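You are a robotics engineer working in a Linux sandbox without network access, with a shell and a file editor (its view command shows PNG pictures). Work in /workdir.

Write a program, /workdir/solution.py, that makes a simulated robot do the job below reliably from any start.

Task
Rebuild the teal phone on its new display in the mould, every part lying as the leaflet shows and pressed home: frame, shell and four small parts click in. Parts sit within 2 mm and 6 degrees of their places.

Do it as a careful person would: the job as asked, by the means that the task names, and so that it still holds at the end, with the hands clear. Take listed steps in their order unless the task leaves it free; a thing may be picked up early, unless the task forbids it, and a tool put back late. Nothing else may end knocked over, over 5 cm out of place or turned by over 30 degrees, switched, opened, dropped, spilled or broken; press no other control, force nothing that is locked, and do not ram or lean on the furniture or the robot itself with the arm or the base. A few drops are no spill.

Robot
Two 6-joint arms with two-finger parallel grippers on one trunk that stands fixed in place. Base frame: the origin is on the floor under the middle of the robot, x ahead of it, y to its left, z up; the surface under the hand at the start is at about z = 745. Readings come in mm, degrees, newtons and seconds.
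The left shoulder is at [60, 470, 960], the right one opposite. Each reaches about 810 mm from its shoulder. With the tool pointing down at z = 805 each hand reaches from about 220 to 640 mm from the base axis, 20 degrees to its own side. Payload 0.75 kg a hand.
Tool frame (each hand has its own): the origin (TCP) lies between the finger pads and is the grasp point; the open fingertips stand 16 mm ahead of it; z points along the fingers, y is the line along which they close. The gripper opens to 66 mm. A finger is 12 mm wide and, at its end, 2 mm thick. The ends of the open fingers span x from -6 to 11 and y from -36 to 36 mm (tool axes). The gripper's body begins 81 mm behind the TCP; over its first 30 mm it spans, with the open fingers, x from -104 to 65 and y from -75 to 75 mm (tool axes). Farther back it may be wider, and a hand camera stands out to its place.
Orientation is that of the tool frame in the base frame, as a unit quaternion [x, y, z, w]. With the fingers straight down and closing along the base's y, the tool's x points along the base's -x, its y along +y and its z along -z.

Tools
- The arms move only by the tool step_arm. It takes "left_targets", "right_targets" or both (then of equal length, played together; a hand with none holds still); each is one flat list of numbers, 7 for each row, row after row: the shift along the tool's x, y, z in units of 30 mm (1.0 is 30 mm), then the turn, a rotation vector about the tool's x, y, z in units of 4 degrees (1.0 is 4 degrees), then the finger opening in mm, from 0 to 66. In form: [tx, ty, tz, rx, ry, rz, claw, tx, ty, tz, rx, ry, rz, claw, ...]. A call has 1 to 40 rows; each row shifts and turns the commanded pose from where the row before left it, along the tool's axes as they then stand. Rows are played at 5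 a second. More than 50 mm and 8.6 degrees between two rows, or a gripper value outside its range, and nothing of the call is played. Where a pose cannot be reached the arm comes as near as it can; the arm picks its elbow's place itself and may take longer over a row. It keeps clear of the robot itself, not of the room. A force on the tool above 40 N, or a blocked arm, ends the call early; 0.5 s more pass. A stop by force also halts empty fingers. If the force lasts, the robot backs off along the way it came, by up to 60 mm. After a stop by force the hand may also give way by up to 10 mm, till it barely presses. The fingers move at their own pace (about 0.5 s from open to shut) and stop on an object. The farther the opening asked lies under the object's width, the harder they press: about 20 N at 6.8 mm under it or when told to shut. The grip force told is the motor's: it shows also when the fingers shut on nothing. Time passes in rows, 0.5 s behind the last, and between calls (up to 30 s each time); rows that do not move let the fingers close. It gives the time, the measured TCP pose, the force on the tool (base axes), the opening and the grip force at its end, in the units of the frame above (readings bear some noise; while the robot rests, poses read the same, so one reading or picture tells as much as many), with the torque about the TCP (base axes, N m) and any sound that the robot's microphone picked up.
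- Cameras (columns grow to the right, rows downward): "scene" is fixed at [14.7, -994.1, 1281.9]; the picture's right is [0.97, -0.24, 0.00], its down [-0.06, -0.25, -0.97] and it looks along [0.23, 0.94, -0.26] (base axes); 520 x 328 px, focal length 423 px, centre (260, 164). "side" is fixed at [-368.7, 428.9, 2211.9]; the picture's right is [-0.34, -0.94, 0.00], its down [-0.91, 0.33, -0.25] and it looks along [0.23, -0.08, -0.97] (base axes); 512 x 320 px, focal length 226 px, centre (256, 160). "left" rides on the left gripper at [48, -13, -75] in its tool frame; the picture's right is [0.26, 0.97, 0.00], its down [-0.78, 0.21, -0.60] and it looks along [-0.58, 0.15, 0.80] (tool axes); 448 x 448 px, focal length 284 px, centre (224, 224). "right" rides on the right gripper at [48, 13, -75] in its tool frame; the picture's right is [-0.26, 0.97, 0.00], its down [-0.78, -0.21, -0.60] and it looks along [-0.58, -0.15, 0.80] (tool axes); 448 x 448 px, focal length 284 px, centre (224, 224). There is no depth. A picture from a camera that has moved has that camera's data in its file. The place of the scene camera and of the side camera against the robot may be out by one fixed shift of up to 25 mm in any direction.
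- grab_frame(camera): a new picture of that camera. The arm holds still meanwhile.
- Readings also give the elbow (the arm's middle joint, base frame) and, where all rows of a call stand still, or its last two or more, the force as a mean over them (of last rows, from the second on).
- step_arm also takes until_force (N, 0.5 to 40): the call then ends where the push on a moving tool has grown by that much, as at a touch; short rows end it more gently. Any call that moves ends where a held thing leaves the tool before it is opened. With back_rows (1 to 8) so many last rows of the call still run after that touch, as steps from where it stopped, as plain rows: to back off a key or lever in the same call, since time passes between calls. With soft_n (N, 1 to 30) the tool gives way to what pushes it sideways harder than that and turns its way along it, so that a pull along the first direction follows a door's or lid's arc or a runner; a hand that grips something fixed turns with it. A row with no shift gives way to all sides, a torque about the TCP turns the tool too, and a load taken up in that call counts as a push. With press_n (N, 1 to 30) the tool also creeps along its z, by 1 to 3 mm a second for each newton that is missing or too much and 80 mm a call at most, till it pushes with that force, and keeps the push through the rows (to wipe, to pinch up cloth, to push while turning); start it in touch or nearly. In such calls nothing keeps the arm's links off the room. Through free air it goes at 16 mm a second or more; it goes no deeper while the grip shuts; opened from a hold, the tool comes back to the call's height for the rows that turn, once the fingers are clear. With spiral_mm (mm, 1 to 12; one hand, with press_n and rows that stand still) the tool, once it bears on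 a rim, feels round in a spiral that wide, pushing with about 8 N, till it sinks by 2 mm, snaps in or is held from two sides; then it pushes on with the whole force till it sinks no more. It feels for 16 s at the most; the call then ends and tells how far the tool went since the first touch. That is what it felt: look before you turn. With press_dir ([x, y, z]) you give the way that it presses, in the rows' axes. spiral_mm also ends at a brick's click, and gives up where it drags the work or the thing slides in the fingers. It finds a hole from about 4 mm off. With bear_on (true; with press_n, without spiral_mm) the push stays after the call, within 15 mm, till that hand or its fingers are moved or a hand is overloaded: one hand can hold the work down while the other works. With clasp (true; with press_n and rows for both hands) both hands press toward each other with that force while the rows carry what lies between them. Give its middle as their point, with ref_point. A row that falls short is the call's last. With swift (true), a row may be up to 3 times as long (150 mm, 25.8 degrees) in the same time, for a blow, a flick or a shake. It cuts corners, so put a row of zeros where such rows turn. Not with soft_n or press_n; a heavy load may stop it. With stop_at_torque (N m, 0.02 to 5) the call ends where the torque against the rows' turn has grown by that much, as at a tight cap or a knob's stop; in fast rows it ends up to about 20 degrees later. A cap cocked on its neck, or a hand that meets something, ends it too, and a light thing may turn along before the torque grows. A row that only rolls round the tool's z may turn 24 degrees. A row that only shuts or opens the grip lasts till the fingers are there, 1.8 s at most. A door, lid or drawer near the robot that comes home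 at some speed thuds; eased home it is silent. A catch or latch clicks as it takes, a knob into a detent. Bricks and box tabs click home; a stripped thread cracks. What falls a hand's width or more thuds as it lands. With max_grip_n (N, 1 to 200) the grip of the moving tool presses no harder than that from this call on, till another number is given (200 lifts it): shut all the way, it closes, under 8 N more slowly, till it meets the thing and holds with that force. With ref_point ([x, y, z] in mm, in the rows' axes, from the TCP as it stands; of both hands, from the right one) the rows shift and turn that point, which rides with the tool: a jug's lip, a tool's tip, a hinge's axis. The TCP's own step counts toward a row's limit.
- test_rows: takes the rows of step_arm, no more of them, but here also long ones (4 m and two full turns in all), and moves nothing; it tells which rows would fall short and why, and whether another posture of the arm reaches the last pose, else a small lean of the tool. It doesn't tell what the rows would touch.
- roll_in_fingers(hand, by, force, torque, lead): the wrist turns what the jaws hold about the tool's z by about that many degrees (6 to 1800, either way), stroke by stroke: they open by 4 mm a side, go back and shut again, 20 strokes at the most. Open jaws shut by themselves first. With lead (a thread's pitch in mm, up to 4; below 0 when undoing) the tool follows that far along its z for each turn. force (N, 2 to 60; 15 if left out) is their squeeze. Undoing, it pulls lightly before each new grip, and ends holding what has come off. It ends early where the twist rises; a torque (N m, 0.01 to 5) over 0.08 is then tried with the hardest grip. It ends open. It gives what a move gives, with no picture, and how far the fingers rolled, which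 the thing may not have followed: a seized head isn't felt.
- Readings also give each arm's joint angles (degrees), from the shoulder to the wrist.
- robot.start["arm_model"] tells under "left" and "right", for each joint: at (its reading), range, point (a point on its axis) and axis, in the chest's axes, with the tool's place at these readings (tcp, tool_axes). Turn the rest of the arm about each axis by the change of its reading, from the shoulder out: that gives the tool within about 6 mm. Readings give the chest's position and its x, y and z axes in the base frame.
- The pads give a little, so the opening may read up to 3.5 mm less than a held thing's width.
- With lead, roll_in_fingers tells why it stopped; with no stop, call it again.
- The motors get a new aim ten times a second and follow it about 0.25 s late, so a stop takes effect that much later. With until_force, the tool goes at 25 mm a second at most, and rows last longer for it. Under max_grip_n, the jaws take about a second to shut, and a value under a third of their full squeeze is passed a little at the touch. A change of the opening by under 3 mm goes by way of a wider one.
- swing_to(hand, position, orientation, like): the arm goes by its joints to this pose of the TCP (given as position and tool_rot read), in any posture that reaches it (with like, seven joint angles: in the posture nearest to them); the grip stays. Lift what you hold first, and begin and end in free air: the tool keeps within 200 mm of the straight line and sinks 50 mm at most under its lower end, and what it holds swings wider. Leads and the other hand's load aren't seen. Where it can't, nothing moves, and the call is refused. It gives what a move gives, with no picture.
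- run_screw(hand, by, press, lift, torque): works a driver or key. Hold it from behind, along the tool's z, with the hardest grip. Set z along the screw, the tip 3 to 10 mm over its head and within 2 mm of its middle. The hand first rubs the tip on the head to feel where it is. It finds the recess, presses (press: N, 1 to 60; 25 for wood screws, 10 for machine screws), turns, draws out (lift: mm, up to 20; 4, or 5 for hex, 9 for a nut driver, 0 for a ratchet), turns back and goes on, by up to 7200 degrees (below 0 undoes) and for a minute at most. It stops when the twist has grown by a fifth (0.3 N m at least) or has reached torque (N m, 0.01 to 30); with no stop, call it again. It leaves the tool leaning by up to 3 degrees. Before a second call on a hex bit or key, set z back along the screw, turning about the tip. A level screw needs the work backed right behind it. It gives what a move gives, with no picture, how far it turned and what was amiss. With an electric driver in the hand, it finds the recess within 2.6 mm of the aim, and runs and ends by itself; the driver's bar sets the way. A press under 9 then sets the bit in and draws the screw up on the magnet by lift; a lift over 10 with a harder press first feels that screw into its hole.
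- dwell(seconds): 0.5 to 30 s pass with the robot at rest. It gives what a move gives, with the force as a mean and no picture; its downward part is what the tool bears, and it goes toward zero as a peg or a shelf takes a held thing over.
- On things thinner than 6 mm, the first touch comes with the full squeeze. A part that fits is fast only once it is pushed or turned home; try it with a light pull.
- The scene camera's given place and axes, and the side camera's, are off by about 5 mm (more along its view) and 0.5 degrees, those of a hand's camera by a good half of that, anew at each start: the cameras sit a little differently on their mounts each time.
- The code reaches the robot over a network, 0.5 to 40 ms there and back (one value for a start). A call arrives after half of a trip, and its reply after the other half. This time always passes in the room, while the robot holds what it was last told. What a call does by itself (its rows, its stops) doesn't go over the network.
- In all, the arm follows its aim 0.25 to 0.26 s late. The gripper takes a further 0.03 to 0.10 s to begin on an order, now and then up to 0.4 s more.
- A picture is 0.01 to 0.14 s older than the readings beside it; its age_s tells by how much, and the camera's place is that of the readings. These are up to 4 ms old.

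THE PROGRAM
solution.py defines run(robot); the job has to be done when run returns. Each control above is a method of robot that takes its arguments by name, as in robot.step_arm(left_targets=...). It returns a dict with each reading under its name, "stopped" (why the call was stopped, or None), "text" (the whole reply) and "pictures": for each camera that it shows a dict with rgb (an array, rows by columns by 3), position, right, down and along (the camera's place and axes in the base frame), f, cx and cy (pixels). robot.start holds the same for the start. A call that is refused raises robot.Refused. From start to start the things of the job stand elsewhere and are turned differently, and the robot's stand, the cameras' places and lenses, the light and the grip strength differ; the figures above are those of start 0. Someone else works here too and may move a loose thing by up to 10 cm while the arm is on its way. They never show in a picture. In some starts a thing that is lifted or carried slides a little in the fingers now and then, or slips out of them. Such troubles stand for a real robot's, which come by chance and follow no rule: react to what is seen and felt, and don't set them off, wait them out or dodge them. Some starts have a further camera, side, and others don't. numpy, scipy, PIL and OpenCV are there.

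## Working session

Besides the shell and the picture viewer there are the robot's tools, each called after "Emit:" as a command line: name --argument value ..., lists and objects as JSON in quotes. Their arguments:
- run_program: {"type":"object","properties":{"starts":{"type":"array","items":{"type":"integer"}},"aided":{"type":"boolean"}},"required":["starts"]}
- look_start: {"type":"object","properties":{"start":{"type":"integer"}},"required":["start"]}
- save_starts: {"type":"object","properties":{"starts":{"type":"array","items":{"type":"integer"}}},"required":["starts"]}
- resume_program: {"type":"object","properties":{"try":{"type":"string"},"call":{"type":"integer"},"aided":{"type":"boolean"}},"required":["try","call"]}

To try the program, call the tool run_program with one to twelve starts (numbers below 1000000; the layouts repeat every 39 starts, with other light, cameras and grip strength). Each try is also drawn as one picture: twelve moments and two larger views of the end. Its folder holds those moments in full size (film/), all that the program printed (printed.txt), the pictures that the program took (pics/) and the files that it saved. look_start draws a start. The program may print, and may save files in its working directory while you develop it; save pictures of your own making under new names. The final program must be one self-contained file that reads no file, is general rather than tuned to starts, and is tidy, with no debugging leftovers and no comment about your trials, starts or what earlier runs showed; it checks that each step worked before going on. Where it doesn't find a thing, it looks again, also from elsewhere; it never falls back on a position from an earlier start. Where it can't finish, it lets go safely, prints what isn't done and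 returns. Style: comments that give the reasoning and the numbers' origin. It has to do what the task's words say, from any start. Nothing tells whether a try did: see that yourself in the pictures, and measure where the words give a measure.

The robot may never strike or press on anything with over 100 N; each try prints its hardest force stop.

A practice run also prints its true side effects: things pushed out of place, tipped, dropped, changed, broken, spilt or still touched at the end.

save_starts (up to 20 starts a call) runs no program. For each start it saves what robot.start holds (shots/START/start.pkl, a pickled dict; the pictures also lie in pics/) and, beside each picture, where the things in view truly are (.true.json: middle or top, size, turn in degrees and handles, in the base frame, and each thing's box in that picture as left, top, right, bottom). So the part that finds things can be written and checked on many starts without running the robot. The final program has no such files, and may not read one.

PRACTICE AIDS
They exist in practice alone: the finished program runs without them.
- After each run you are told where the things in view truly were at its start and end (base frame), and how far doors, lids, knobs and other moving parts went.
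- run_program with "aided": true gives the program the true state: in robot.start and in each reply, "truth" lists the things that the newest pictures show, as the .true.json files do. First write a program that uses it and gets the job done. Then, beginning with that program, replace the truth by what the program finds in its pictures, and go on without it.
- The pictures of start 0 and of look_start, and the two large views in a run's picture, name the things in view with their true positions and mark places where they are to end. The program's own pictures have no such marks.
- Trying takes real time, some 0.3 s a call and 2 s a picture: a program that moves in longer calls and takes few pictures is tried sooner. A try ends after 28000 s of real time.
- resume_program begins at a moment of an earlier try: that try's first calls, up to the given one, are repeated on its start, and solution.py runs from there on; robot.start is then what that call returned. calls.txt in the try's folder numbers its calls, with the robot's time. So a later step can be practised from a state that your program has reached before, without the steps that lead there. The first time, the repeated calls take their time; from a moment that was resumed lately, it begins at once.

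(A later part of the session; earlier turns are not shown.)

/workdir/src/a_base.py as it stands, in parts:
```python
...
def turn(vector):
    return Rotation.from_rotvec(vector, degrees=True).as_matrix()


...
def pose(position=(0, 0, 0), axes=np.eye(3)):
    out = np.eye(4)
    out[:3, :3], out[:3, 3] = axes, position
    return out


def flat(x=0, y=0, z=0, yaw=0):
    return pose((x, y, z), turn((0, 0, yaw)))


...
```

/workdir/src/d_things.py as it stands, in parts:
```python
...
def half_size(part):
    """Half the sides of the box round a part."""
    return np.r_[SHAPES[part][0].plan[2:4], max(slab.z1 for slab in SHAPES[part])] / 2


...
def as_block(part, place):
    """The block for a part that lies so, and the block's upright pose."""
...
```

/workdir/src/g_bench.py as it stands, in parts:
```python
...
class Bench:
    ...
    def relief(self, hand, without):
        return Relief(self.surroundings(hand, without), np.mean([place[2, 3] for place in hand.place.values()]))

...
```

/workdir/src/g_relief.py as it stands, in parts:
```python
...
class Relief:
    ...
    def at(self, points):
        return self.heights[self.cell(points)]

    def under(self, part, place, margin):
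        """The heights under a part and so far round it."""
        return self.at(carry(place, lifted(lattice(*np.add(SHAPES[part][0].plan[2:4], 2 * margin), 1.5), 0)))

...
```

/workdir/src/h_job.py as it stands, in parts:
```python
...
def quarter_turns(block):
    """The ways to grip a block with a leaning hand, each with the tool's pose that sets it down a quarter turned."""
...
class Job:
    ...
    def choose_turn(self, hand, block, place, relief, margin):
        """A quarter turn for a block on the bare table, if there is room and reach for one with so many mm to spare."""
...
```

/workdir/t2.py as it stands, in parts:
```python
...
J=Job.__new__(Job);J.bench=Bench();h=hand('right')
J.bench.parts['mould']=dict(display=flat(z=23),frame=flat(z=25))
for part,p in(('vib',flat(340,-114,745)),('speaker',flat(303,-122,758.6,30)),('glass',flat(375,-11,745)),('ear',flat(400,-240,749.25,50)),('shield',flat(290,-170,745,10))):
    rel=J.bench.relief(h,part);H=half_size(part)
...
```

```bash
cd /workdir; head -270 src/h_job.py
```

```text
# ---------------------------------------------------------------- the job

# The steps in the leaflet's order.
# host, at: what a part lies on, and where. yaw: 0 or 180 grips across its width, 90 along its length.
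# depth: how far the fingertips stay over its underside (enough to clear the pockets' 1.1 mm rims, where it is thick enough).
# lead: the height over its place at which it meets its guides. stop: the height down to which it goes freely while held.
Step = namedtuple('Step', 'part host at yaw depth lead stop clicks')
STEPS = [Step('display', 'mould', (0, 0, 23), 0, -1.4, 4.5, 0, False),
         Step('frame', 'display', (0, 0, 2.05), 0, -0.9, 3.5, 1.3, True),
         Step('vib', 'frame', (-55.4, 18.6, 1.2), 180, 1.8, 1.1, 0, False),
         Step('selfie', 'frame', (-55.4, -15, 1.5), 180, 1.7, 1.1, 0, False),
         Step('ear', 'frame', (-55.4, 2.05, 1), 90, 1.7, 1.1, 0, False),
         Step('main', 'frame', (-34.35, 0, 1), 180, -0.6, 3.5, 2, False),
         Step('shield', 'main', (-3, -9, 1.25), 180, 0.5, 1.8, 1.3, True),
         Step('cam', 'main', (-5.1, 14.05, 1.1), 90, 1.4, 0.8, 0, True),
         Step('charge', 'frame', (49.55, 2.1, 1.3), 0, 1.8, 3.2, 0, False),
         Step('speaker', 'frame', (49.7, -18.5, 1.4), 90, 2, 1.1, 0, True),
         Step('jack', 'frame', (52.3, 20.05, 1.3), 0, 2, 1.1, 0, False),
         Step('batt', 'frame', (8.8, 0, 1.5), 0, 2, 1.1, 0, False),
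         Step('shell', 'frame', (0, 0, 1.5), 0, 2, 3, 1, True),
         Step('glass', 'shell', (-39.5, 14, 6.55), 180, 1.1, 0.8, 0, True)]

# Neither hand reaches both the module rest and the mould where they stand, so both are slid here for the work.
WORK = dict(mould=flat(285, -38, TABLE, -90), modules=flat(440, -280, TABLE, -90))
EXPECTED = dict(panels=(500, 340), mould=(530, 120), modules=(500, -130))  # where to look first

# The charging board's edges end too near the next pockets' rims, so it is held by the outer end of its socket.
SOCKET = Slab(7.3, -2.1, 5, 8.2, 0, 0.8, 3.35, METAL)
TURN = (40, -48)  # the leans, one way and the other, at which the gripper's body still clears the table by about 8 mm

# tool: its pose in the part's axes. proper: whether the part can be put in its place while so held.
# over_table: how high the fingertips then are over the bare table, if that is what the part lies on.
Grasp = namedtuple('Grasp', 'tool width opening proper over_table')


def grasps(step, block):
    """The ways to grip a part from above, each with its drawback as a number and how far it may be raised."""
    slab = block.slab if block else SOCKET if step.part == 'charge' else SHAPES[step.part][0]
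    depth = 0.4 * slab.z1 if block else step.depth
    for swivel, drawback in ((0, 0), (-180, 1), (90, 3), (-90, 3))[:2 if slab is SOCKET else 4]:
        yaw = step.yaw + swivel
        length, width = slab.plan[2:4][::-1 if yaw % 180 else 1]
        proper = swivel % 180 == 0 or REPEATS.get(step.part, 180) < 180
        for shift in (0, -0.23, 0.23):
            for gap in (6, 4.5) if slab is SOCKET else (12, 8, 6, 4.5):
                if width + gap < 68:
                    tool = gripping(flat(*slab.plan[:2], 0, yaw) @ flat(x=shift * length), 0, depth)
                    # The fingertips must catch at least the last 0.7 mm of the part's flank.
                    yield (Grasp(tool, width, min(width + gap, 66), proper and not block, depth - slab.z0),
                           drawback + 6 * abs(shift) + 8 / gap + 3 * (not proper),
                           (1.95 if step.part == 'frame' else slab.z1) - 0.7 - depth)


def quarter_turns(block):
    """The ways to grip a block with a leaning hand, each with the tool's pose that sets it down a quarter turned."""
    sides, height = np.array(block.slab.plan[2:4]), block.slab.z1
    for yaw in (0,) if block.on_side else sorted((0, 180, 90, -90), key=lambda yaw: sides[::-1 if yaw % 180 else 1][1]):
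        length, width = sides[::-1 if yaw % 180 else 1]
        # The fingertips are 10 mm wide. Their low corner goes this far short of the block's middle, so that the
        # pads still cover the middle, and the block hangs nearly down to the table when the other corner is the low one.
        short, lean = np.clip(0.55 * height, 1.5, 4), np.radians(TURN[0])
        tool = gripping(flat(yaw=yaw) @ flat(x=short - 5 * np.cos(lean)), 0, 5 * np.sin(lean), TURN[0])
        hanging = max(short + length / 2 - 5 * np.sin(np.radians(-TURN[1])), 5 * np.sin(np.radians(-TURN[1])))
        yield Grasp(tool, width, width + 14, False, 0), gripping(flat(yaw=yaw), 0, hanging, TURN[1])


class Job:
    def __init__(self, robot):
        self.bench, self.left, self.right = Bench(), Hand(robot, 'left'), Hand(robot, 'right')
        self.busy, self.done = None, []
        self.home = {}  # where each station that has been slid stood before
        self.arranged = False  # whether the mould and the module rest stand at their places of work
        self.gripped = None  # the held part's pose in the tool when it was gripped, or last seen to have slid
        self.proper = False  # whether the held part can be put in its place as it is held
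        self.last = None  # where the part in work was last known to be
        self.trim = np.zeros(2)  # how far beside its place that part is aimed, as its earlier misses have taught

    def use(self, hand):
        """Only one hand is over the work at a time; the other waits far to its own side."""
        if self.busy not in (hand, None):
            self.busy.travel(pose((330, -420 * self.busy.mirror, 950), DOWN))
        self.busy = hand
        return hand

    def persist(self, action, *arguments, tries=4):
        """Repeat an action that meets with trouble, each time from free air."""
        for tries_left in range(tries - 1, -1, -1):
            try:
                return action(*arguments)
            except Trouble as trouble:
                log('TROUBLE', action.__name__, trouble)
                self.back_off()
                if not tries_left:
                    raise Stuck(str(trouble)) from None

    def back_off(self):
        hand = self.busy
        with suppress(Trouble):
            if not hand.part and hand.opening > hand.grip + 3:  # it still grips the mould, or a part that it was about to lift
                hand.fingers(hand.opening + 10)
        with suppress(Trouble):
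            hand.swing(flat(z=max(15, TABLE + 70 - hand.tip[2])) @ hand.pose)

    def calibrate(self, hand):
        """Learn how the camera sits on the hand from the fingers, against a background that shows them well."""
        for x, y in ((350, 400), (430, 330), (330, 250)):
            self.use(hand).swing(pose((x, -y * hand.mirror, 950), DOWN))
            views = []
            for opening in (40, 66):
                hand.fingers(opening)
                views.append(hand.look())
            if hand.calibrate(views) > 0.75:
                return

    def find(self, hand, station):
        """Locate a station anew, and note if someone has moved it from its place of work."""
        before = hand.place.get(station, flat(*EXPECTED[station]))
        self.bench.locate(self.use(hand), station, before[:2, 3])
        if station in WORK and norm((hand.place[station] - before)[:2, 3]) > 35:
            self.arranged = False
            self.left.unsure.add('mould')

    def prepare(self):
        for hand in (self.right, self.left):
            self.persist(self.calibrate, hand)
        for hand, station in ((self.left, 'panels'), (self.right, 'modules')):
            self.persist(self.find, hand, station)
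        self.left.unsure.add('mould')

    def arrange(self):
        """Bring the module rest and the mould to their places of work."""
        self.bring(self.right, 'modules', WORK['modules'], 20)
        self.bring(self.left, 'mould', WORK['mould'], 12)
        self.right.place['mould'] = self.left.place['mould']
        self.right.loosen('mould', 15, 6, 3)
        self.right.unsure.add('mould')
        self.arranged = True

    def bring(self, hand, station, goal, tolerance):
        """Slide a station until it stands within so many mm, and degrees, of goal."""
        if station in hand.unsure:
            self.find(hand, station)
        for _ in range(3):
            off = inv(goal) @ hand.place[station]
            if max(norm(off[:2, 3]), abs(yaw_of(off))) > tolerance:
                self.slide(hand, station, goal)

    def slide(self, hand, station, goal):
        """Slide a station over the table: a rest by the fingertips' friction on a bare spot, the heavier mould gripped."""
        if station != 'mould':
            handle, yaw, span = ((48, -52, 4.3), 90, 0) if station == 'modules' else ((0, -45, 4.1), 90, 0)
        elif 'display' in self.done:
            handle, yaw, span = (0, 0, 23), 0, 59
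        else:
            handle, yaw, span = (-20, 0, 17.5), 0, 44

        def tool(place, lean):
            return gripping(place @ flat(*handle), yaw, 0, lean)

        start = self.use(hand).place[station]
        goal = flat(*goal[:2, 3], start[2, 3], yaw_of(goal))
        lean = max(range(-40, 41, 5), key=lambda a: min(30, *(hand.spare(tool(p, a)) for p in (start, goal))) - abs(a) / 10)
        hand.grip = opening = min(span + 14, 66) if span else 30
        hand.travel(hand.above(tool(start, lean), 40))
        self.bench.confirm(hand, station)
        start = hand.place[station]
        self.home.setdefault(station, start)
        hand.run_in(tool(start, lean), 20)
        left = hand.creep(tool(start, lean), 0 if span else -3)
        hand.relax()
        if span:
            hand.fingers(0)
        log('slide', station, lean, left, hand.opening)
        hand.unsure.add(station)
        hand.haul(flat(*goal[:2, 3], start[2, 3], yaw_of(goal)) @ inv(start), 2 if span else 4)
        hand.fingers(opening)
        hand.rise(40)
        self.bench.locate(hand, station, goal[:2, 3])
        log('now', station, hand.place[station][:3, 3], yaw_of(hand.place[station]), hand.bias)

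    def seat(self, step):
        """A part's place in the mould's axes."""
        return self.bench.parts['mould'].get(step.host, np.eye(4)) @ flat(*step.at)

    def choose_grasp(self, hand, step, place, relief):
        """The best grasp for which the fingers have room, raised as far as the ground demands; None if there is none."""
        choices = []
        for grasp, drawback, headroom in grasps(step, self.bench.blocks.get(step.part)):
            lift = max(0, -relief.room(place @ grasp.tool, grasp.opening, grasp.width))
            if lift < headroom and hand.spare(place @ grasp.tool) > 10:
                over_table = grasp.over_table + lift if relief.is_on_table(place) else None
                choices.append((drawback + 2 * lift, grasp._replace(tool=flat(z=lift) @ grasp.tool, over_table=over_table)))
        return min(choices, key=lambda choice: choice[0])[1] if choices else None

    def choose_turn(self, hand, block, place, relief, margin):
        """A quarter turn for a block on the bare table, if there is room and reach for one with so many mm to spare."""
        if not relief.is_on_table(place):
            return None
        for grasp, release in quarter_turns(block):
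            tools = place @ grasp.tool, place @ release
            if all(hand.spare(tool) > 15 + 2 * margin and on_mat(carry(tool, fingers_and_body(0, 0)), margin - 25).all()
                   and relief.room(flat(*aside) @ tool, grasp.opening, grasp.width) > -1
                   for tool in tools for aside in lattice(4 * margin, 4 * margin, 2 * margin)):
                return grasp, release
        return None

    def fetch(self, hand, step):
        """Bring a part from wherever it lies to just over its place, or else one stage nearer to that."""
        bench, part = self.bench, step.part
        lying, block = bench.parts[bench.station_of(part)], bench.blocks.get(part)
        if radius(part) < 14 and tilt_of(lying[part]) < 12:  # too slight a tilt to be sure of in so small a part
            lying[part] = level(lying[part])
        place, relief = bench.pose_of(hand, part), bench.relief(hand, part)
        self.last = place
        quarter = block and self.choose_turn(hand, block, place, relief, 3)
        if quarter:
            return self.turn_over(hand, part, place, *quarter)
        grasp = self.choose_grasp(hand, step, place, relief)
        log('grasp', part, *(() if grasp is None else (carry(grasp.tool, TIP), yaw_of(grasp.tool), *grasp[1:])))
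        clearings = (spot for spot in relief.clearings(part, place, 12) if hand.spare(gripping(spot, 0)) > 15)
        if not grasp:
            goals = (spot for spot in clearings if spot[2, 3] < corners(part, place)[:, 2].min() + 2)
        elif grasp.proper:
            goals = iter([hand.place['mould'] @ self.seat(step)])
        elif block:
            goals = (goal for spot in islice(clearings, 0, None, 5) for yaw in sorted(range(-180, 180, 30), key=abs)
                     for goal in [spot @ flat(yaw=yaw)]
                     if self.choose_turn(hand, block, goal, relief, 10) and hand.spare(goal @ grasp.tool) > 25)
        else:
            goals = (spot for spot in clearings if hand.spare(spot @ grasp.tool) > 15)
        goal = next(goals, None)
        if goal is None:
            raise Stuck('there is no room on the table')
        log('goal', goal[:3, 3], yaw_of(goal))
        route = relief.route(part, place, goal, hand.shoulder)
        bench.survey(hand, part, route)
        if not grasp:
            return self.pull_clear(hand, part, place, goal)
        self.pick(hand, part, grasp)
        self.convey(hand, goal, route, relief)
        if not grasp.proper:
            self.lay_down(hand, goal @ inv(hand.held))

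    def turn_over(self, hand, part, place, grasp, release):
        """Turn a part by a quarter where it lies: from its back onto its side, or from there face up."""
        log('turn', part, place[:3, 3], yaw_of(place), yaw_of(grasp.tool), hand.joints(place @ grasp.tool), hand.joints(place @ release))
        self.bench.survey(hand, part, np.array([place[:2, 3]] * 2))
        self.pick(hand, part, grasp)
        hand.travel(hand.above(place @ release, 24), TABLE + 35)
        self.lay_down(hand, place @ release)

    def pull_clear(self, hand, part, place, goal):
        """Slide a part that can't be gripped to a clearing, with the fingertips on its lower side."""
        body = SHAPES[part][0]
        downhill = -place[2, :2] / (norm(place[2, :2]) + 0.03)
        spot = carry(place, np.r_[0.3 * downhill * body.plan[2:4], body.z1])
        yaws = np.arange(-180, 180, 15)
        points = np.array([carry(gripping(flat(*spot), yaw), fingers_and_body(0, 0)) for yaw in yaws])
        room = np.minimum(points[..., 2] - self.bench.relief(hand, part).at(points), 3).sum(1)
        touch = gripping(flat(*spot), max(zip(room, yaws), key=lambda one: one[0] + min(hand.spare(gripping(flat(*spot), one[1])), 60))[1])
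        hand.travel(hand.above(touch, 30), TABLE + 45)
        hand.fingers(0)
        hand.run_in(touch, 14)
        hand.creep(touch, -4)
        log('pull', part, hand.tip - spot, hand.bearing(), (goal - place)[:2, 3])
        hand.relax()
        hand.haul(flat(*(goal - place)[:2, 3]), 3)
        hand.rise(30)
        raise Astray(goal)
```

```bash
cd /workdir; tail -n +271 src/h_job.py; cat src/i_run.py src/z_dev.py
```

```text
    def lay_down(self, hand, tool):
        """Set the held part on level ground, with the tool about so posed, to be gripped anew."""
        hand.go(hand.above(tool, 24))
        hand.run_in(tool, 12)
        left = hand.creep(tool, -4)
        log('laid', left, hand.free, hand.bearing())
        hand.relax()
        place, hand.part = hand.tool @ hand.held, None
        hand.fingers(hand.opening + 12)
        hand.rise(30)
        raise Astray(place)

    def set_aside(self, hand):
        """Lay a part that can't be put in its place on a clearing, however it sits in the fingers."""
        relief, near = self.bench.relief(hand, None), flat(*-80 * hand.outward(hand.tip)) @ level(hand.tool @ hand.held)
        for spot in relief.clearings(hand.part, near, 12):
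            tool = gripping(flat(*spot[:3, 3]), yaw_of(hand.tool) + 180, 2)
            if spot[2, 3] < relief.table + 6 and hand.spare(tool) > 25:
                hand.travel(hand.above(tool, 24), TABLE + 50, 25)
                self.lay_down(hand, tool)
        raise Stuck('there is no room on the table')

    def pick(self, hand, part, grasp):
        bench = self.bench
        station = bench.station_of(part)
        lying = bench.parts[station]

        def goal():
            return bench.pose_of(hand, part) @ grasp.tool

        def check(doubted=False):
            view, known = bench.watch(hand, station, bench.corners_of(hand, part) if doubted else None)
            wide = doubted and grasp.over_table is not None  # away from the stations, the hand knows less well where it is
            at, fit = bench.measure([view], station, part, lying[part], LYING * (1 + 3 * wide), (14,) * wide + (7, 3, 2))
            if fit.share > 0.3:
                lying[part] = at
            # A stray may hardly show against what it lies on; then the grip will tell.
            if not bench.finds and not known and fit.share < 0.6:
                hand.unsure.add(station)
                raise Trouble(f'the {NAMES[station]} is not where it was')
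            if not bench.finds and fit.share <= 0.3:
                raise Astray(bench.pose_of(hand, part))

        hand.grip = grasp.opening
        hand.travel(hand.above(goal(), 28), TABLE + 45, max_grip_n=200)
        check(True)
        hand.run_in(goal(), 14)
        check()
        if grasp.over_table is not None:  # the table's height is known to only 1.5 mm, so it is felt for
            higher = hand.creep(goal(), -grasp.over_table - 3.5) + grasp.over_table
            log('felt', higher, hand.free, hand.bearing())
            lying[part] = flat(z=np.clip(higher, -3, 3)) @ lying[part]
            if grasp.over_table > 0.5:
                hand.relax()
                hand.rise(24)
                hand.run_in(goal(), 14)
            check()
        left = hand.creep(goal(), 0.15)
        if hand.bearing() < 2.5 or left > 2.5:  # else the fingertips are on what the part lies on, and best stay there
            hand.relax()
        log('at part', part, twist(inv(goal()) @ hand.tool), left, hand.bearing())
        hand.fingers(0, 8)
        if hand.bearing() > 0:
            hand.relax()
        if not -2.5 < hand.opening - grasp.width < 1.5:
            log('MISSED', hand.opening)
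            hand.fingers(grasp.opening)
            hand.rise(30)
            raise Astray(bench.pose_of(hand, part))
        bench.watch(hand, station, bench.corners_of(hand, part))
        # The fingers centre and square the part; only its place along them and its pitch are as it lay.
        off = twist(inv(hand.tool) @ goal()) * (1, 0, 1, 0, 1, 0)
        hand.part, hand.held, hand.span = part, untwist(off) @ inv(grasp.tool), hand.opening
        self.gripped, self.proper = hand.held, grasp.proper
        del lying[part]
        log('gripped', hand.opening - grasp.width, off[::2])
        hand.rise(9)

    def convey(self, hand, goal, route, relief):
        """Carry the held part along a route, 8 mm over whatever lies beneath, so that a slip is only a short fall."""
        start = hand.tool @ hand.held
        waist, *_, wrist = hand.joints(goal @ inv(hand.held)) - hand.joints(hand.tool)
        swivel = waist - wrist + wrap(yaw_of(goal) - yaw_of(start) - waist + wrist)  # the way round that the wrist allows
        count = 4 * int(np.ceil(max(length_of(route) / 20, abs(swivel) / 12, 1))) + 1
        places = [flat(*point, 0, yaw_of(start) + swivel * k) for point, k in zip(along(route, count), np.linspace(0, 1, count))]
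        ground = [relief.under(hand.part, place, 8).max() for place in places]
        for k in range(0, count, 4):
            place = flat(z=max(ground[max(k - 4, 0):k + 5]) + 8) @ places[k]
            hand.go(place @ inv(hand.held))
            hop(self, hand, k, count, place)

    def check_grip(self, hand, view):
        """See in a picture taken at the mould how the held part sits in the fingers."""
        tool = inv(hand.place['mould']) @ hand.tool
        axes = np.kron(np.eye(2), self.gripped[:3, :3].T)
        (firm, as_gripped), (slid, as_slid) = (
            self.bench.measure([view], 'mould', hand.part, tool @ self.gripped, axes @ leeway @ axes.T)
            for leeway in (spread(0.3, 0.1, 0.2, 0.3, 1, 0.3), spread(3, 0.1, 2, 0.3, 6, 0.3)))
        # A looser fit always gains a few edge points by chance; only a clear gain means that the part has slid (down).
        if as_slid.share > 0.5 and as_slid.count > 1.3 * as_gripped.count + 4 and (slid - tool @ self.gripped)[2, 3] < 1:
            hand.held = self.gripped = inv(tool) @ slid
            log('SLID', hand.part)
        elif as_gripped.share > 0.5:
            hand.held = inv(tool) @ firm

    def put(self, hand, step):
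        """Set the held part into its place. A landing is good to about 0.5 mm, so it may take a few."""
        def goal(height=0):
            return hand.place['mould'] @ self.seat(step) @ flat(*self.trim, height) @ inv(hand.held)

        def miss():
            return (inv(goal() @ hand.held) @ hand.tool @ hand.held)[:3, 3]

        clicks = self.clicks()
        hand.travel(hand.above(goal(step.lead), 26), TABLE + 40, 25)
        for tries_left in range(4, -1, -1):
            self.check_grip(hand, self.bench.confirm(hand, 'mould'))
            hand.run_in(goal(step.lead), 14)
            self.check_grip(hand, self.bench.confirm(hand, 'mould'))
            hand.creep(goal(step.lead))
            log('at lead', step.part, miss(), hand.bearing())
            if self.clicks() == clicks:
                hand.creep(goal(), -1, False)
            log('down', miss(), hand.bearing())
            for _ in range(4 * step.clicks):
                if self.clicks() == clicks and hand.bearing() < 7:
                    hand.push(1.5)
                    log('  push', miss(), hand.bearing())
            hand.relax()
            log('relaxed', miss(), hand.bearing())
            self.check_grip(hand, self.bench.watch(hand, 'mould')[0])
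            aside, high = np.abs(miss()[:2]).max(), miss()[2] - step.stop
            log('seen', miss(), truth(step.part))
            if self.clicks() > clicks or aside < 0.4 or aside < 1 and high < 0.6 or not tries_left:
                break
            hand.rise(24)
        hand.part = None
        hand.fingers(hand.span + 7)
        log('opened', hand.opening - hand.span)
        self.bench.parts['mould'][step.part] = self.seat(step)
        hand.rise(22)

    def clicks(self):
        return self.left.clicks + self.right.clicks

    def inspect(self, hand, step):
        """Measure a part in the mould from two opposite sides. Gives how far its corners lie beside and over their places."""
        lying, views = self.bench.parts['mould'], []
        hand.grip = 66
        for yaw in (step.yaw, step.yaw - 180):
            hand.travel(gripping(hand.place['mould'] @ self.seat(step), yaw, 22 + radius(step.part) / 2) @ flat(x=12), TABLE + 45)
            views.append(self.bench.confirm(hand, 'mould', self.bench.corners_of(hand, step.part)))
        lying.pop(step.part)
        if lying:
            self.bench.follow_phone(views[-1])
        at, fit = self.bench.measure(views, 'mould', step.part, self.seat(step), PROPPED)
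        if fit.share < 0.4:
            raise Astray(hand.place['mould'] @ self.seat(step))
        lying[step.part] = at
        off = corners(step.part, inv(self.seat(step)) @ at) - corners(step.part, np.eye(4))
        log('INSPECT', step.part, fit.share, twist(inv(self.seat(step)) @ at), np.abs(off[:, :2]).max(), off[:, 2].max(), truth(step.part))
        return np.abs(off[:, :2]).max(), off[:, 2].max()

    def press(self, hand, step, clicks):
        """Press on a part's middle with the shut fingertips until so many clips hold. Too much force springs a clip again."""
        top = max(slab.z1 for slab in SHAPES[step.part] if not slab.wall and norm(slab.plan[:2]) < 1)
        goal = gripping(level(hand.place['mould'] @ self.bench.parts['mould'][step.part]), step.yaw - 180, top)
        hand.travel(hand.above(goal, 28), TABLE + 45)
        hand.fingers(0)
        hand.run_in(goal, 10)
        hand.creep(goal, -3)
        log('touch', step.part, hand.tip - carry(goal, TIP), hand.bearing())
        for _ in range(8 if radius(step.part) > 50 else 4):
            if self.clicks() < clicks:
                hand.push(1.5)
                log('  press', hand.tip - carry(goal, TIP), hand.bearing())
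        hand.relax()
        hand.rise(22)

    def is_near_seat(self, step):
        at = self.bench.parts['mould'].get(step.part)
        if at is None or step.part in self.bench.blocks:
            return False
        off = inv(self.seat(step)) @ at
        return norm(off[:3, 3]) < 5 and abs(wrap(yaw_of(off), REPEATS.get(step.part, 360))) < 12

    def settle(self, hand, step, clicks):
        """See whether a part at its place is home, pressing it if it has clips."""
        lying = self.bench.parts['mould']
        for presses in range(3):
            aside, high = self.inspect(hand, step)
            if self.clicks() >= clicks and (step.clicks or aside < 1.2 and high < 1.0):
                lying[step.part] = flat(*lying[step.part][:2, 3], self.seat(step)[2, 3], yaw_of(lying[step.part]))
                return True
            if not step.clicks or aside > 1.5 or presses == 2:
                break
            self.press(hand, step, clicks)
        self.trim = np.clip(self.trim - 0.6 * (inv(self.seat(step)) @ lying[step.part])[:2, 3] * (aside < 1.5), -0.7, 0.7)
        log('AGAIN', step.part, self.trim)
        return False

    def fit(self, step):
        """Do one step of the leaflet, and see that it is done."""
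        bench, part = self.bench, step.part
        hand = self.left if part in WAITING['panels'] else self.right
        clicks, troubles, self.trim, bench.finds = self.clicks() + step.clicks, 0, np.zeros(2), []
        for _ in range(50):
            try:
                if not self.arranged and not hand.part:
                    self.arrange()
                elif self.use(hand).unsure:
                    self.find(hand, min(hand.unsure))
                elif hand.part and (troubles > 2 or not self.proper or not self.arranged):
                    self.set_aside(hand)
                elif hand.part:
                    self.put(hand, step)
                elif not bench.station_of(part):
                    bench.seek(hand, part, self.last)
                elif self.is_near_seat(step) and self.settle(hand, step, clicks):
                    self.done.append(part)
                    return
                else:
                    troubles = 0
                    self.reach_for(hand, step)
                    self.fetch(hand, step)
            except Trouble as trouble:
                log('TROUBLE', part, type(trouble).__name__, trouble.args[0][:3, 3] if isinstance(trouble, Astray) else trouble)
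                troubles += 1
                if isinstance(trouble, Astray):
                    self.last = trouble.args[0]
                    for lying in bench.parts.values():
                        lying.pop(part, None)
                self.back_off()
        raise Stuck(f'the {NAMES[part]} could not be fitted')

    def reach_for(self, hand, step):
        """Get ready to fetch a part: pull its rest nearer if need be, and look at the mould, which a panel will hide."""
        station, lying = self.bench.station_of(step.part), self.bench.pose_of(hand, step.part)
        short = 60 - hand.spare(gripping(level(lying), step.yaw, 30))
        if short > 5 and station == 'panels' and self.bench.parts[station][step.part][2, 3] > 3:
            self.slide(hand, station, flat(*-(short + 15) * hand.outward(lying[:3, 3])) @ hand.place[station])
        if step.part in ('display', 'shell', 'glass') and station != 'mould':
            hand.travel(hand.above(gripping(hand.place['mould'] @ self.seat(step), step.yaw), 60), TABLE + 80)
            self.bench.confirm(hand, 'mould')

    def finish(self):
        """Let go of whatever is held, slide the stations back to where they stood, and take the hands clear."""
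        if self.busy.part:
            with suppress(Trouble, Stuck):
                self.set_aside(self.busy)
        for station, hand in (('panels', self.left), ('mould', self.left), ('modules', self.right)):
            if station in self.home:
                try:
                    self.persist(self.bring, hand, station, self.home[station], 22)
                except Stuck as reason:
                    print(f'Not done: the {NAMES[station]} is not back at its place ({reason}).')
        with suppress(Stuck):
            self.persist(self.use, None)


def run(robot):
    job = Job(robot)
    try:
        job.prepare()
        for step in STEPS:
            job.fit(step)
    except Stuck as reason:
        missing = ', '.join(NAMES[step.part] for step in STEPS if step.part not in job.done)
        print(f'Stopped, because {reason}. Not done: {missing}.')
    job.finish()
    if len(job.done) == len(STEPS):
        sprung = job.clicks() < sum(step.clicks for step in STEPS)
        print('Not done: a clip has sprung open again.' if sprung else 'The phone is rebuilt.')
import pickle,time
LOG=[];HANDS={}
def fmt(a):
    if isinstance(a,np.ndarray):return '['+' '.join(f'{x:.2f}' if abs(x)<10 else f'{x:.1f}' for x in a.ravel())+']'
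    return f'{a:.2f}' if isinstance(a,(float,np.floating)) else str(a)
CALLS=[0,0.]
def log(*a):
    s=f'{CALLS[0]} {CALLS[1]:.0f}s '+' '.join(fmt(x) for x in a);LOG.append(dict(k='log',s=s))
    with open('log.txt','a') as f:f.write(s+'\n')
_note=Arm.note
def note(self,reply):
    _note(self,reply)
    if reply is self.robot.start and not hasattr(self,'command'):return
    CALLS[0]+=1;CALLS[1]=reply['t']
    extra=[l for l in reply['text'].split('\n') if not l.startswith(('t:','truth','picture','left_','right_','chest ','left joints','right joints'))]
    if extra or reply.get('stopped'):log('TEXT',extra,reply.get('stopped'))
    LOG.append(dict(k='arm',n=CALLS[0],t=reply['t'],h=self.side,pose=self.pose,tool=self.tool,cmd=self.command,F=self.force,M=np.array(reply[self.side+'_torque']),q=reply[self.side+'_joint angles'],op=self.opening,grip=self.grip,ff=reply[self.side+'_finger_force']))
Arm.note=note
_look=Hand.look
def look(self):
    v=_look(self);CALLS[0]+=1
    v.entry=dict(k='pic',n=CALLS[0],h=self.side,pic=dict(png=cv2.imencode('.png',np.rint(v.image**2-12).astype(np.uint8))[1].tobytes(),f=v.focal,cx=224,cy=224,position=v.told[:3,3],right=v.told[:3,0],down=v.told[:3,1],along=v.told[:3,2]),cam=v.camera,hidden=np.packbits(v.hidden),tool=self.tool,pose=self.pose,mount=self.mount,op=self.opening,tag='')
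    LOG.append(v.entry);return v
Hand.look=look
_listen=Arm.listen
def listen(self,reply):
    _listen(self,reply)
    if reply.get('truth') and reply.get('pictures'):
        T=reply['truth'];T=T['things'] if isinstance(T,dict) else T
        LOG.append(dict(k='truth',n=CALLS[0]+1,things=T))
        for t in T:TRUTH[t['name']]=t
Arm.listen=listen
TRUTH={}
TN=dict(display='small display',frame='mid frame',vib='vibration motor',selfie='selfie camera',ear='earpiece',main='main board',shield='shield lid',cam='main camera',charge='charging board',speaker='loudspeaker',jack='headphone jack',batt='slim battery',shell='teal phone shell',glass='camera glass')
def truth(part):
    t=TRUTH.get(TN[part]);return 'T' if t is None else f"T {t['centre']} yaw {t['yaw']} tilt {t.get('tilt')} {t.get('foot_top_z')}"

def save(job,name):
    rb=job.left.robot;st={}
    for h in(job.left,job.right):st[h.side]={k:v for k,v in h.__dict__.items() if k!='robot'}
    st['job']={k:v for k,v in job.__dict__.items() if k not in('left','right','bench')};st['parts']=job.bench.parts;st['calls']=list(CALLS)
    pickle.dump(st,open(f'state_{name}.pkl','wb'));log('SAVED',name)
def restore(robot,path):
    st=pickle.load(open(path,'rb'));job=Job.__new__(Job);job.__dict__.update(st['job']);job.bench=Bench();job.bench.parts=st['parts'];CALLS[:]=st['calls']
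    for side in('left','right'):
        h=Hand.__new__(Hand);h.__dict__.update(st[side]);h.robot=robot;setattr(job,side,h)
    return job
def dump():
    names={id(v):k for k,v in SHAPES.items()}
    for e in LOG:
        if 'bodies' in e:e['bodies']=[(names.get(id(s),s),p) for s,p in e['bodies']]
    pickle.dump(LOG,open('log.pkl','wb'))
DROP=dict(p=0,n={},rng=np.random.default_rng(1),at=None)
def hop(job,hand,k,count,place):
    e=((hand.tool@hand.held)-place)[:3,3];DROP.setdefault('e',[]).append(e)
    if k==0:
        DROP['e']=[e];DROP['at']=None
        if DROP['n'].get(hand.part,0)<2 and count>12 and DROP['rng'].random()<DROP['p']:DROP['at']=4*DROP['rng'].integers(0,count//4+1)
    if k==count-1:E=np.array(DROP['e']);log('carried',count//4,'z',E[:,2].min(),E[:,2].max(),'xy',np.abs(E[:,:2]).max())
    if k==DROP['at']:
        r=DROP['rng'];DROP['n'][hand.part]=DROP['n'].get(hand.part,0)+1
        hand.go(flat(*r.uniform(-8,8,2),r.uniform(1,6))@place@flat(yaw=r.normal()*8)@inv(hand.held))
        log('DROPTEST',hand.part,k//4,count//4);hand.part=None;hand.fingers(min(66,hand.span+20));raise Astray(hand.tool@hand.held)
_add=Stray.add
def add(self,view,bodies,before=None):
    LOG.append(dict(k='add',part=self.part,first=not self.views,n=view.entry['n'],cam=view.camera,hidden=np.packbits(view.hidden),bodies=bodies,table=self.relief.table,
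        before=before and (before.entry['n'],before.camera,np.packbits(before.hidden))))
    _add(self,view,bodies,before)
Stray.add=add
_guesses=Stray.guesses
def guesses(self,centres,reach):
    t=time.process_time();G=_guesses(self,centres,reach);LOG.append(dict(k='guesses',centres=centres,reach=reach,G=G,n=CALLS[0],t=time.process_time()-t));return G
Stray.guesses=guesses
```

```bash
cd /workdir; cp -r src src_v4; sed -i 's/flat(340,-114,745)/flat(362,-114,745)/' t2.py; cat dev.py | head -30; timeout 500 python3 t2.py
```

```text
import pickle,json,sys,time,glob,os
for f in ['a_base','b_arm','c_model','d_things','e_vision','f_hand','g_relief','g_bench']: exec(open(f'/workdir/src/{f}.py').read())
PL={'vib':(-78,-78),'ear':(-32,-78),'selfie':(14,-78),'jack':(66,-78),'glass':(80,-22),'speaker':(28,-22),'shield':(-26,-22),'cam':(-78,-22),'main':(-72,56),'charge':(-16,56),'batt':(58,56)}
PP={'display':(0,-90),'frame':(0,0),'shell':(0,90)}
def group(n):
    if n=='mould': return [(SHAPES[n],np.eye(4))]
    return [(SHAPES[n],np.eye(4))]+[(SHAPES[k],flat(*xy,13)) for k,xy in (PL if n=='modules' else PP).items()]
def rough_hide(v,h):
    P=np.array([[[0,135],[140,128],[140,168],[10,448],[0,448]],[[312,172],[292,204],[335,448],[448,448],[448,240]]])
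    if h=='right':P[...,0]=447-P[...,0]
    cv2.fillPoly(v.hidden,[P[0]],1);cv2.fillPoly(v.hidden,[P[1]],1);v.hidden=cv2.dilate(v.hidden,np.ones((9,9)))
def rgb(im): return np.clip(im**2-12,0,255).astype(np.uint8)[...,::-1].copy()
def overlay(v,bodies,wanted=None,sc=2,ground=GREEN):
    im=cv2.resize(rgb(v.image),None,fx=sc,fy=sc,interpolation=cv2.INTER_CUBIC)
    e=Edges(v,bodies,range(len(bodies)) if wanted is None else wanted,2)
    if len(e.points):
        f,w=e.match(np.zeros(len(e.points)),.7)
        for p,k in zip(e.pixels,w):
            cv2.circle(im,tuple(np.rint(((p+.5)*sc-.5)*16).astype(int)),12,(0,255,0) if k>.15 else (0,0,255),-1,cv2.LINE_AA,4)
    return im
def mont(ims,cols,out='/workdir/v/a.png'):
    h=max(i.shape[0] for i in ims);w=max(i.shape[1] for i in ims)
    M=np.zeros(((len(ims)+cols-1)//cols*h,cols*w,3),np.uint8)
    for k,i in enumerate(ims):
        r,c=divmod(k,cols);M[r*h:r*h+i.shape[0],c*w:c*w+i.shape[1]]=i
    cv2.imwrite(out,M)
def label(im,t): cv2.putText(im,t,(3,13),0,.45,(0,255,255),1);return im
np.set_printoptions(suppress=True,precision=2,linewidth=160)
vib down [ 362. -114.  745.] False -> [ 317.65 -182.55  745.  ] 0 7.7 [36. 49. 82. 22. 83. 26.] [ 71.  33. 129. -92.  45. 155.] 8.3
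vib side [ 362.   -115.85  745.  ] False -> [ 309.58 -160.2   745.  ] 0 2.2 [38. 51. 80. 24. 84. 29.] [ 74.  34. 125. -87.  46. 151.] 8.3
speaker down [ 303.  -122.   758.6] False -> [ 315.1  -166.35  745.  ] 0 1.1 [38. 50. 80. 23. 84. 28.] [ 72.  33. 126. -88.  45. 151.] 13.0
speaker side [ 304.05 -123.82  758.6 ] False -> [ 283.89 -248.82  745.  ] -90 3.6 [ 20.  25. 144.  97.  38.  17.] [ 59.  45.  97. -22.  83. 161.] 18.9
glass down [375. -11. 745.] False -> [ 314.52 -176.32  745.  ] 0 13.7 [37. 49. 82. 23. 83. 27.] [ 72.  33. 128. -90.  45. 154.] 12.0
glass side [375.  -12.3 745. ] False -> [ 282.26 -242.14  745.  ] -90 6.0 [ 21.  25. 144.  98.  37.  17.] [ 60.  45.  95. -22.  84. 161.] 12.0
ear down [ 400.   -240.    749.25] False -> [ 307.26 -252.1   745.  ] 80 1.0 [ 20.  25. 144. 107.  36.  16.] [ 54.  48.  90. -19.  87. 163.] 13.5
  File "/workdir/t2.py", line 17, in <module>
    gr,re=J.choose_turn(h,block,g,rel,3)
          ~~~~~~~~~~~~~^^^^^^^^^^^^^^^^^
  File "<string>", line 198, in choose_turn
  File "<string>", line 29, in is_on_table
TypeError: 'NoneType' object is not subscriptable
```

```bash
cd /workdir; cat > t3.py <<'E'
exec(open('t2.py').read().split('for part,p in')[0])
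part='ear';rel=J.bench.relief(h,part);H=half_size(part)
block,place=as_block(part,flat()@pose((0,0,H[1]),turn((90,0,0))))
grasp,release=next(quarter_turns(block))
from collections import Counter
for y in range(-400,60,20):
    row=''
    for x in range(240,520,20):
        ok=[]
        if np.ptp(rel.under(part,flat(x,y),12))<1 and rel.at(np.array([x,y,0]))<746:
            ok=[yaw for yaw in range(-180,180,10) if J.choose_turn(h,block,flat(x,y,745,yaw),rel,8)]
            row+=f'{len(ok):2d}:{(ok[0] if ok else 0):4d} '
        else: row+='   #    '
    print(y,row)
E
time python3 t3.py
```

```text
-400  0:   0  0:   0  0:   0  0:   0  0:   0    #       #       #       #       #       #       #       #       #    
-380  0:   0  0:   0  0:   0  0:   0  0:   0    #       #       #       #       #       #       #       #       #    
-360  0:   0  0:   0  0:   0  0:   0  0:   0    #       #       #       #       #       #       #       #       #    
-340  0:   0  0:   0  0:   0  0:   0  0:   0    #       #       #       #       #       #       #       #       #    
-320  0:   0  0:   0  0:   0  1: 100  0:   0    #       #       #       #       #       #       #       #       #    
-300  0:   0  0:   0  1: -90  2: -90  0:   0    #       #       #       #       #       #       #       #       #    
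-280  0:   0  0:   0  1: -90  3:-100  0:   0    #       #       #       #       #       #       #       #       #    
-260  0:   0  0:   0  1: -90  3:-100  0:   0    #       #       #       #       #       #       #       #       #    
-240  0:   0  0:   0  1: -90  2:-100  1:   0    #       #       #       #       #       #       #       #       #    
-220  0:   0  0:   0  0:   0  0:   0  1:   0    #       #       #       #       #       #       #       #       #    
-200  0:   0  0:   0  0:   0  0:   0  1:   0    #       #       #       #       #       #       #       #       #    
-180  0:   0  0:   0  0:   0  0:   0  2: -10    #       #       #       #       #       #       #       #       #    
-160  0:   0  0:   0  0:   0  0:   0  1:   0    #       #       #       #       #       #       #       #       #    
-140    #       #       #       #       #       #     0:   0  0:   0  0:   0  0:   0  0:   0  0:   0  1: -50  0:   0 
-120    #       #       #       #       #       #     0:   0  0:   0  0:   0  0:   0  0:   0  0:   0  0:   0  0:   0 
-100    #       #       #       #       #       #     0:   0  0:   0  0:   0  0:   0  0:   0  0:   0  0:   0  0:   0 
-80    #       #       #       #       #       #     0:   0  0:   0  0:   0  0:   0  0:   0  0:   0  0:   0  0:   0 
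-60    #       #       #       #       #       #     0:   0  0:   0  0:   0  0:   0  0:   0  0:   0  0:   0  0:   0 
-40    #       #       #       #       #       #     0:   0  0:   0  0:   0  0:   0  0:   0  0:   0  0:   0  0:   0 
-20    #       #       #       #       #       #     0:   0  0:   0  0:   0  0:   0  0:   0  0:   0  0:   0  0:   0 
0    #       #       #       #       #       #     0:   0  0:   0  0:   0  0:   0  0:   0  0:   0  0:   0  0:   0 
20    #       #       #       #       #       #     0:   0  0:   0  0:   0  0:   0  0:   0  0:   0  0:   0  0:   0 
40    #       #       #       #       #       #     0:   0  0:   0  0:   0  0:   0  0:   0  0:   0  0:   0  0:   0 
real	0m26.492s
user	0m25.835s
sys	0m0.106s
```

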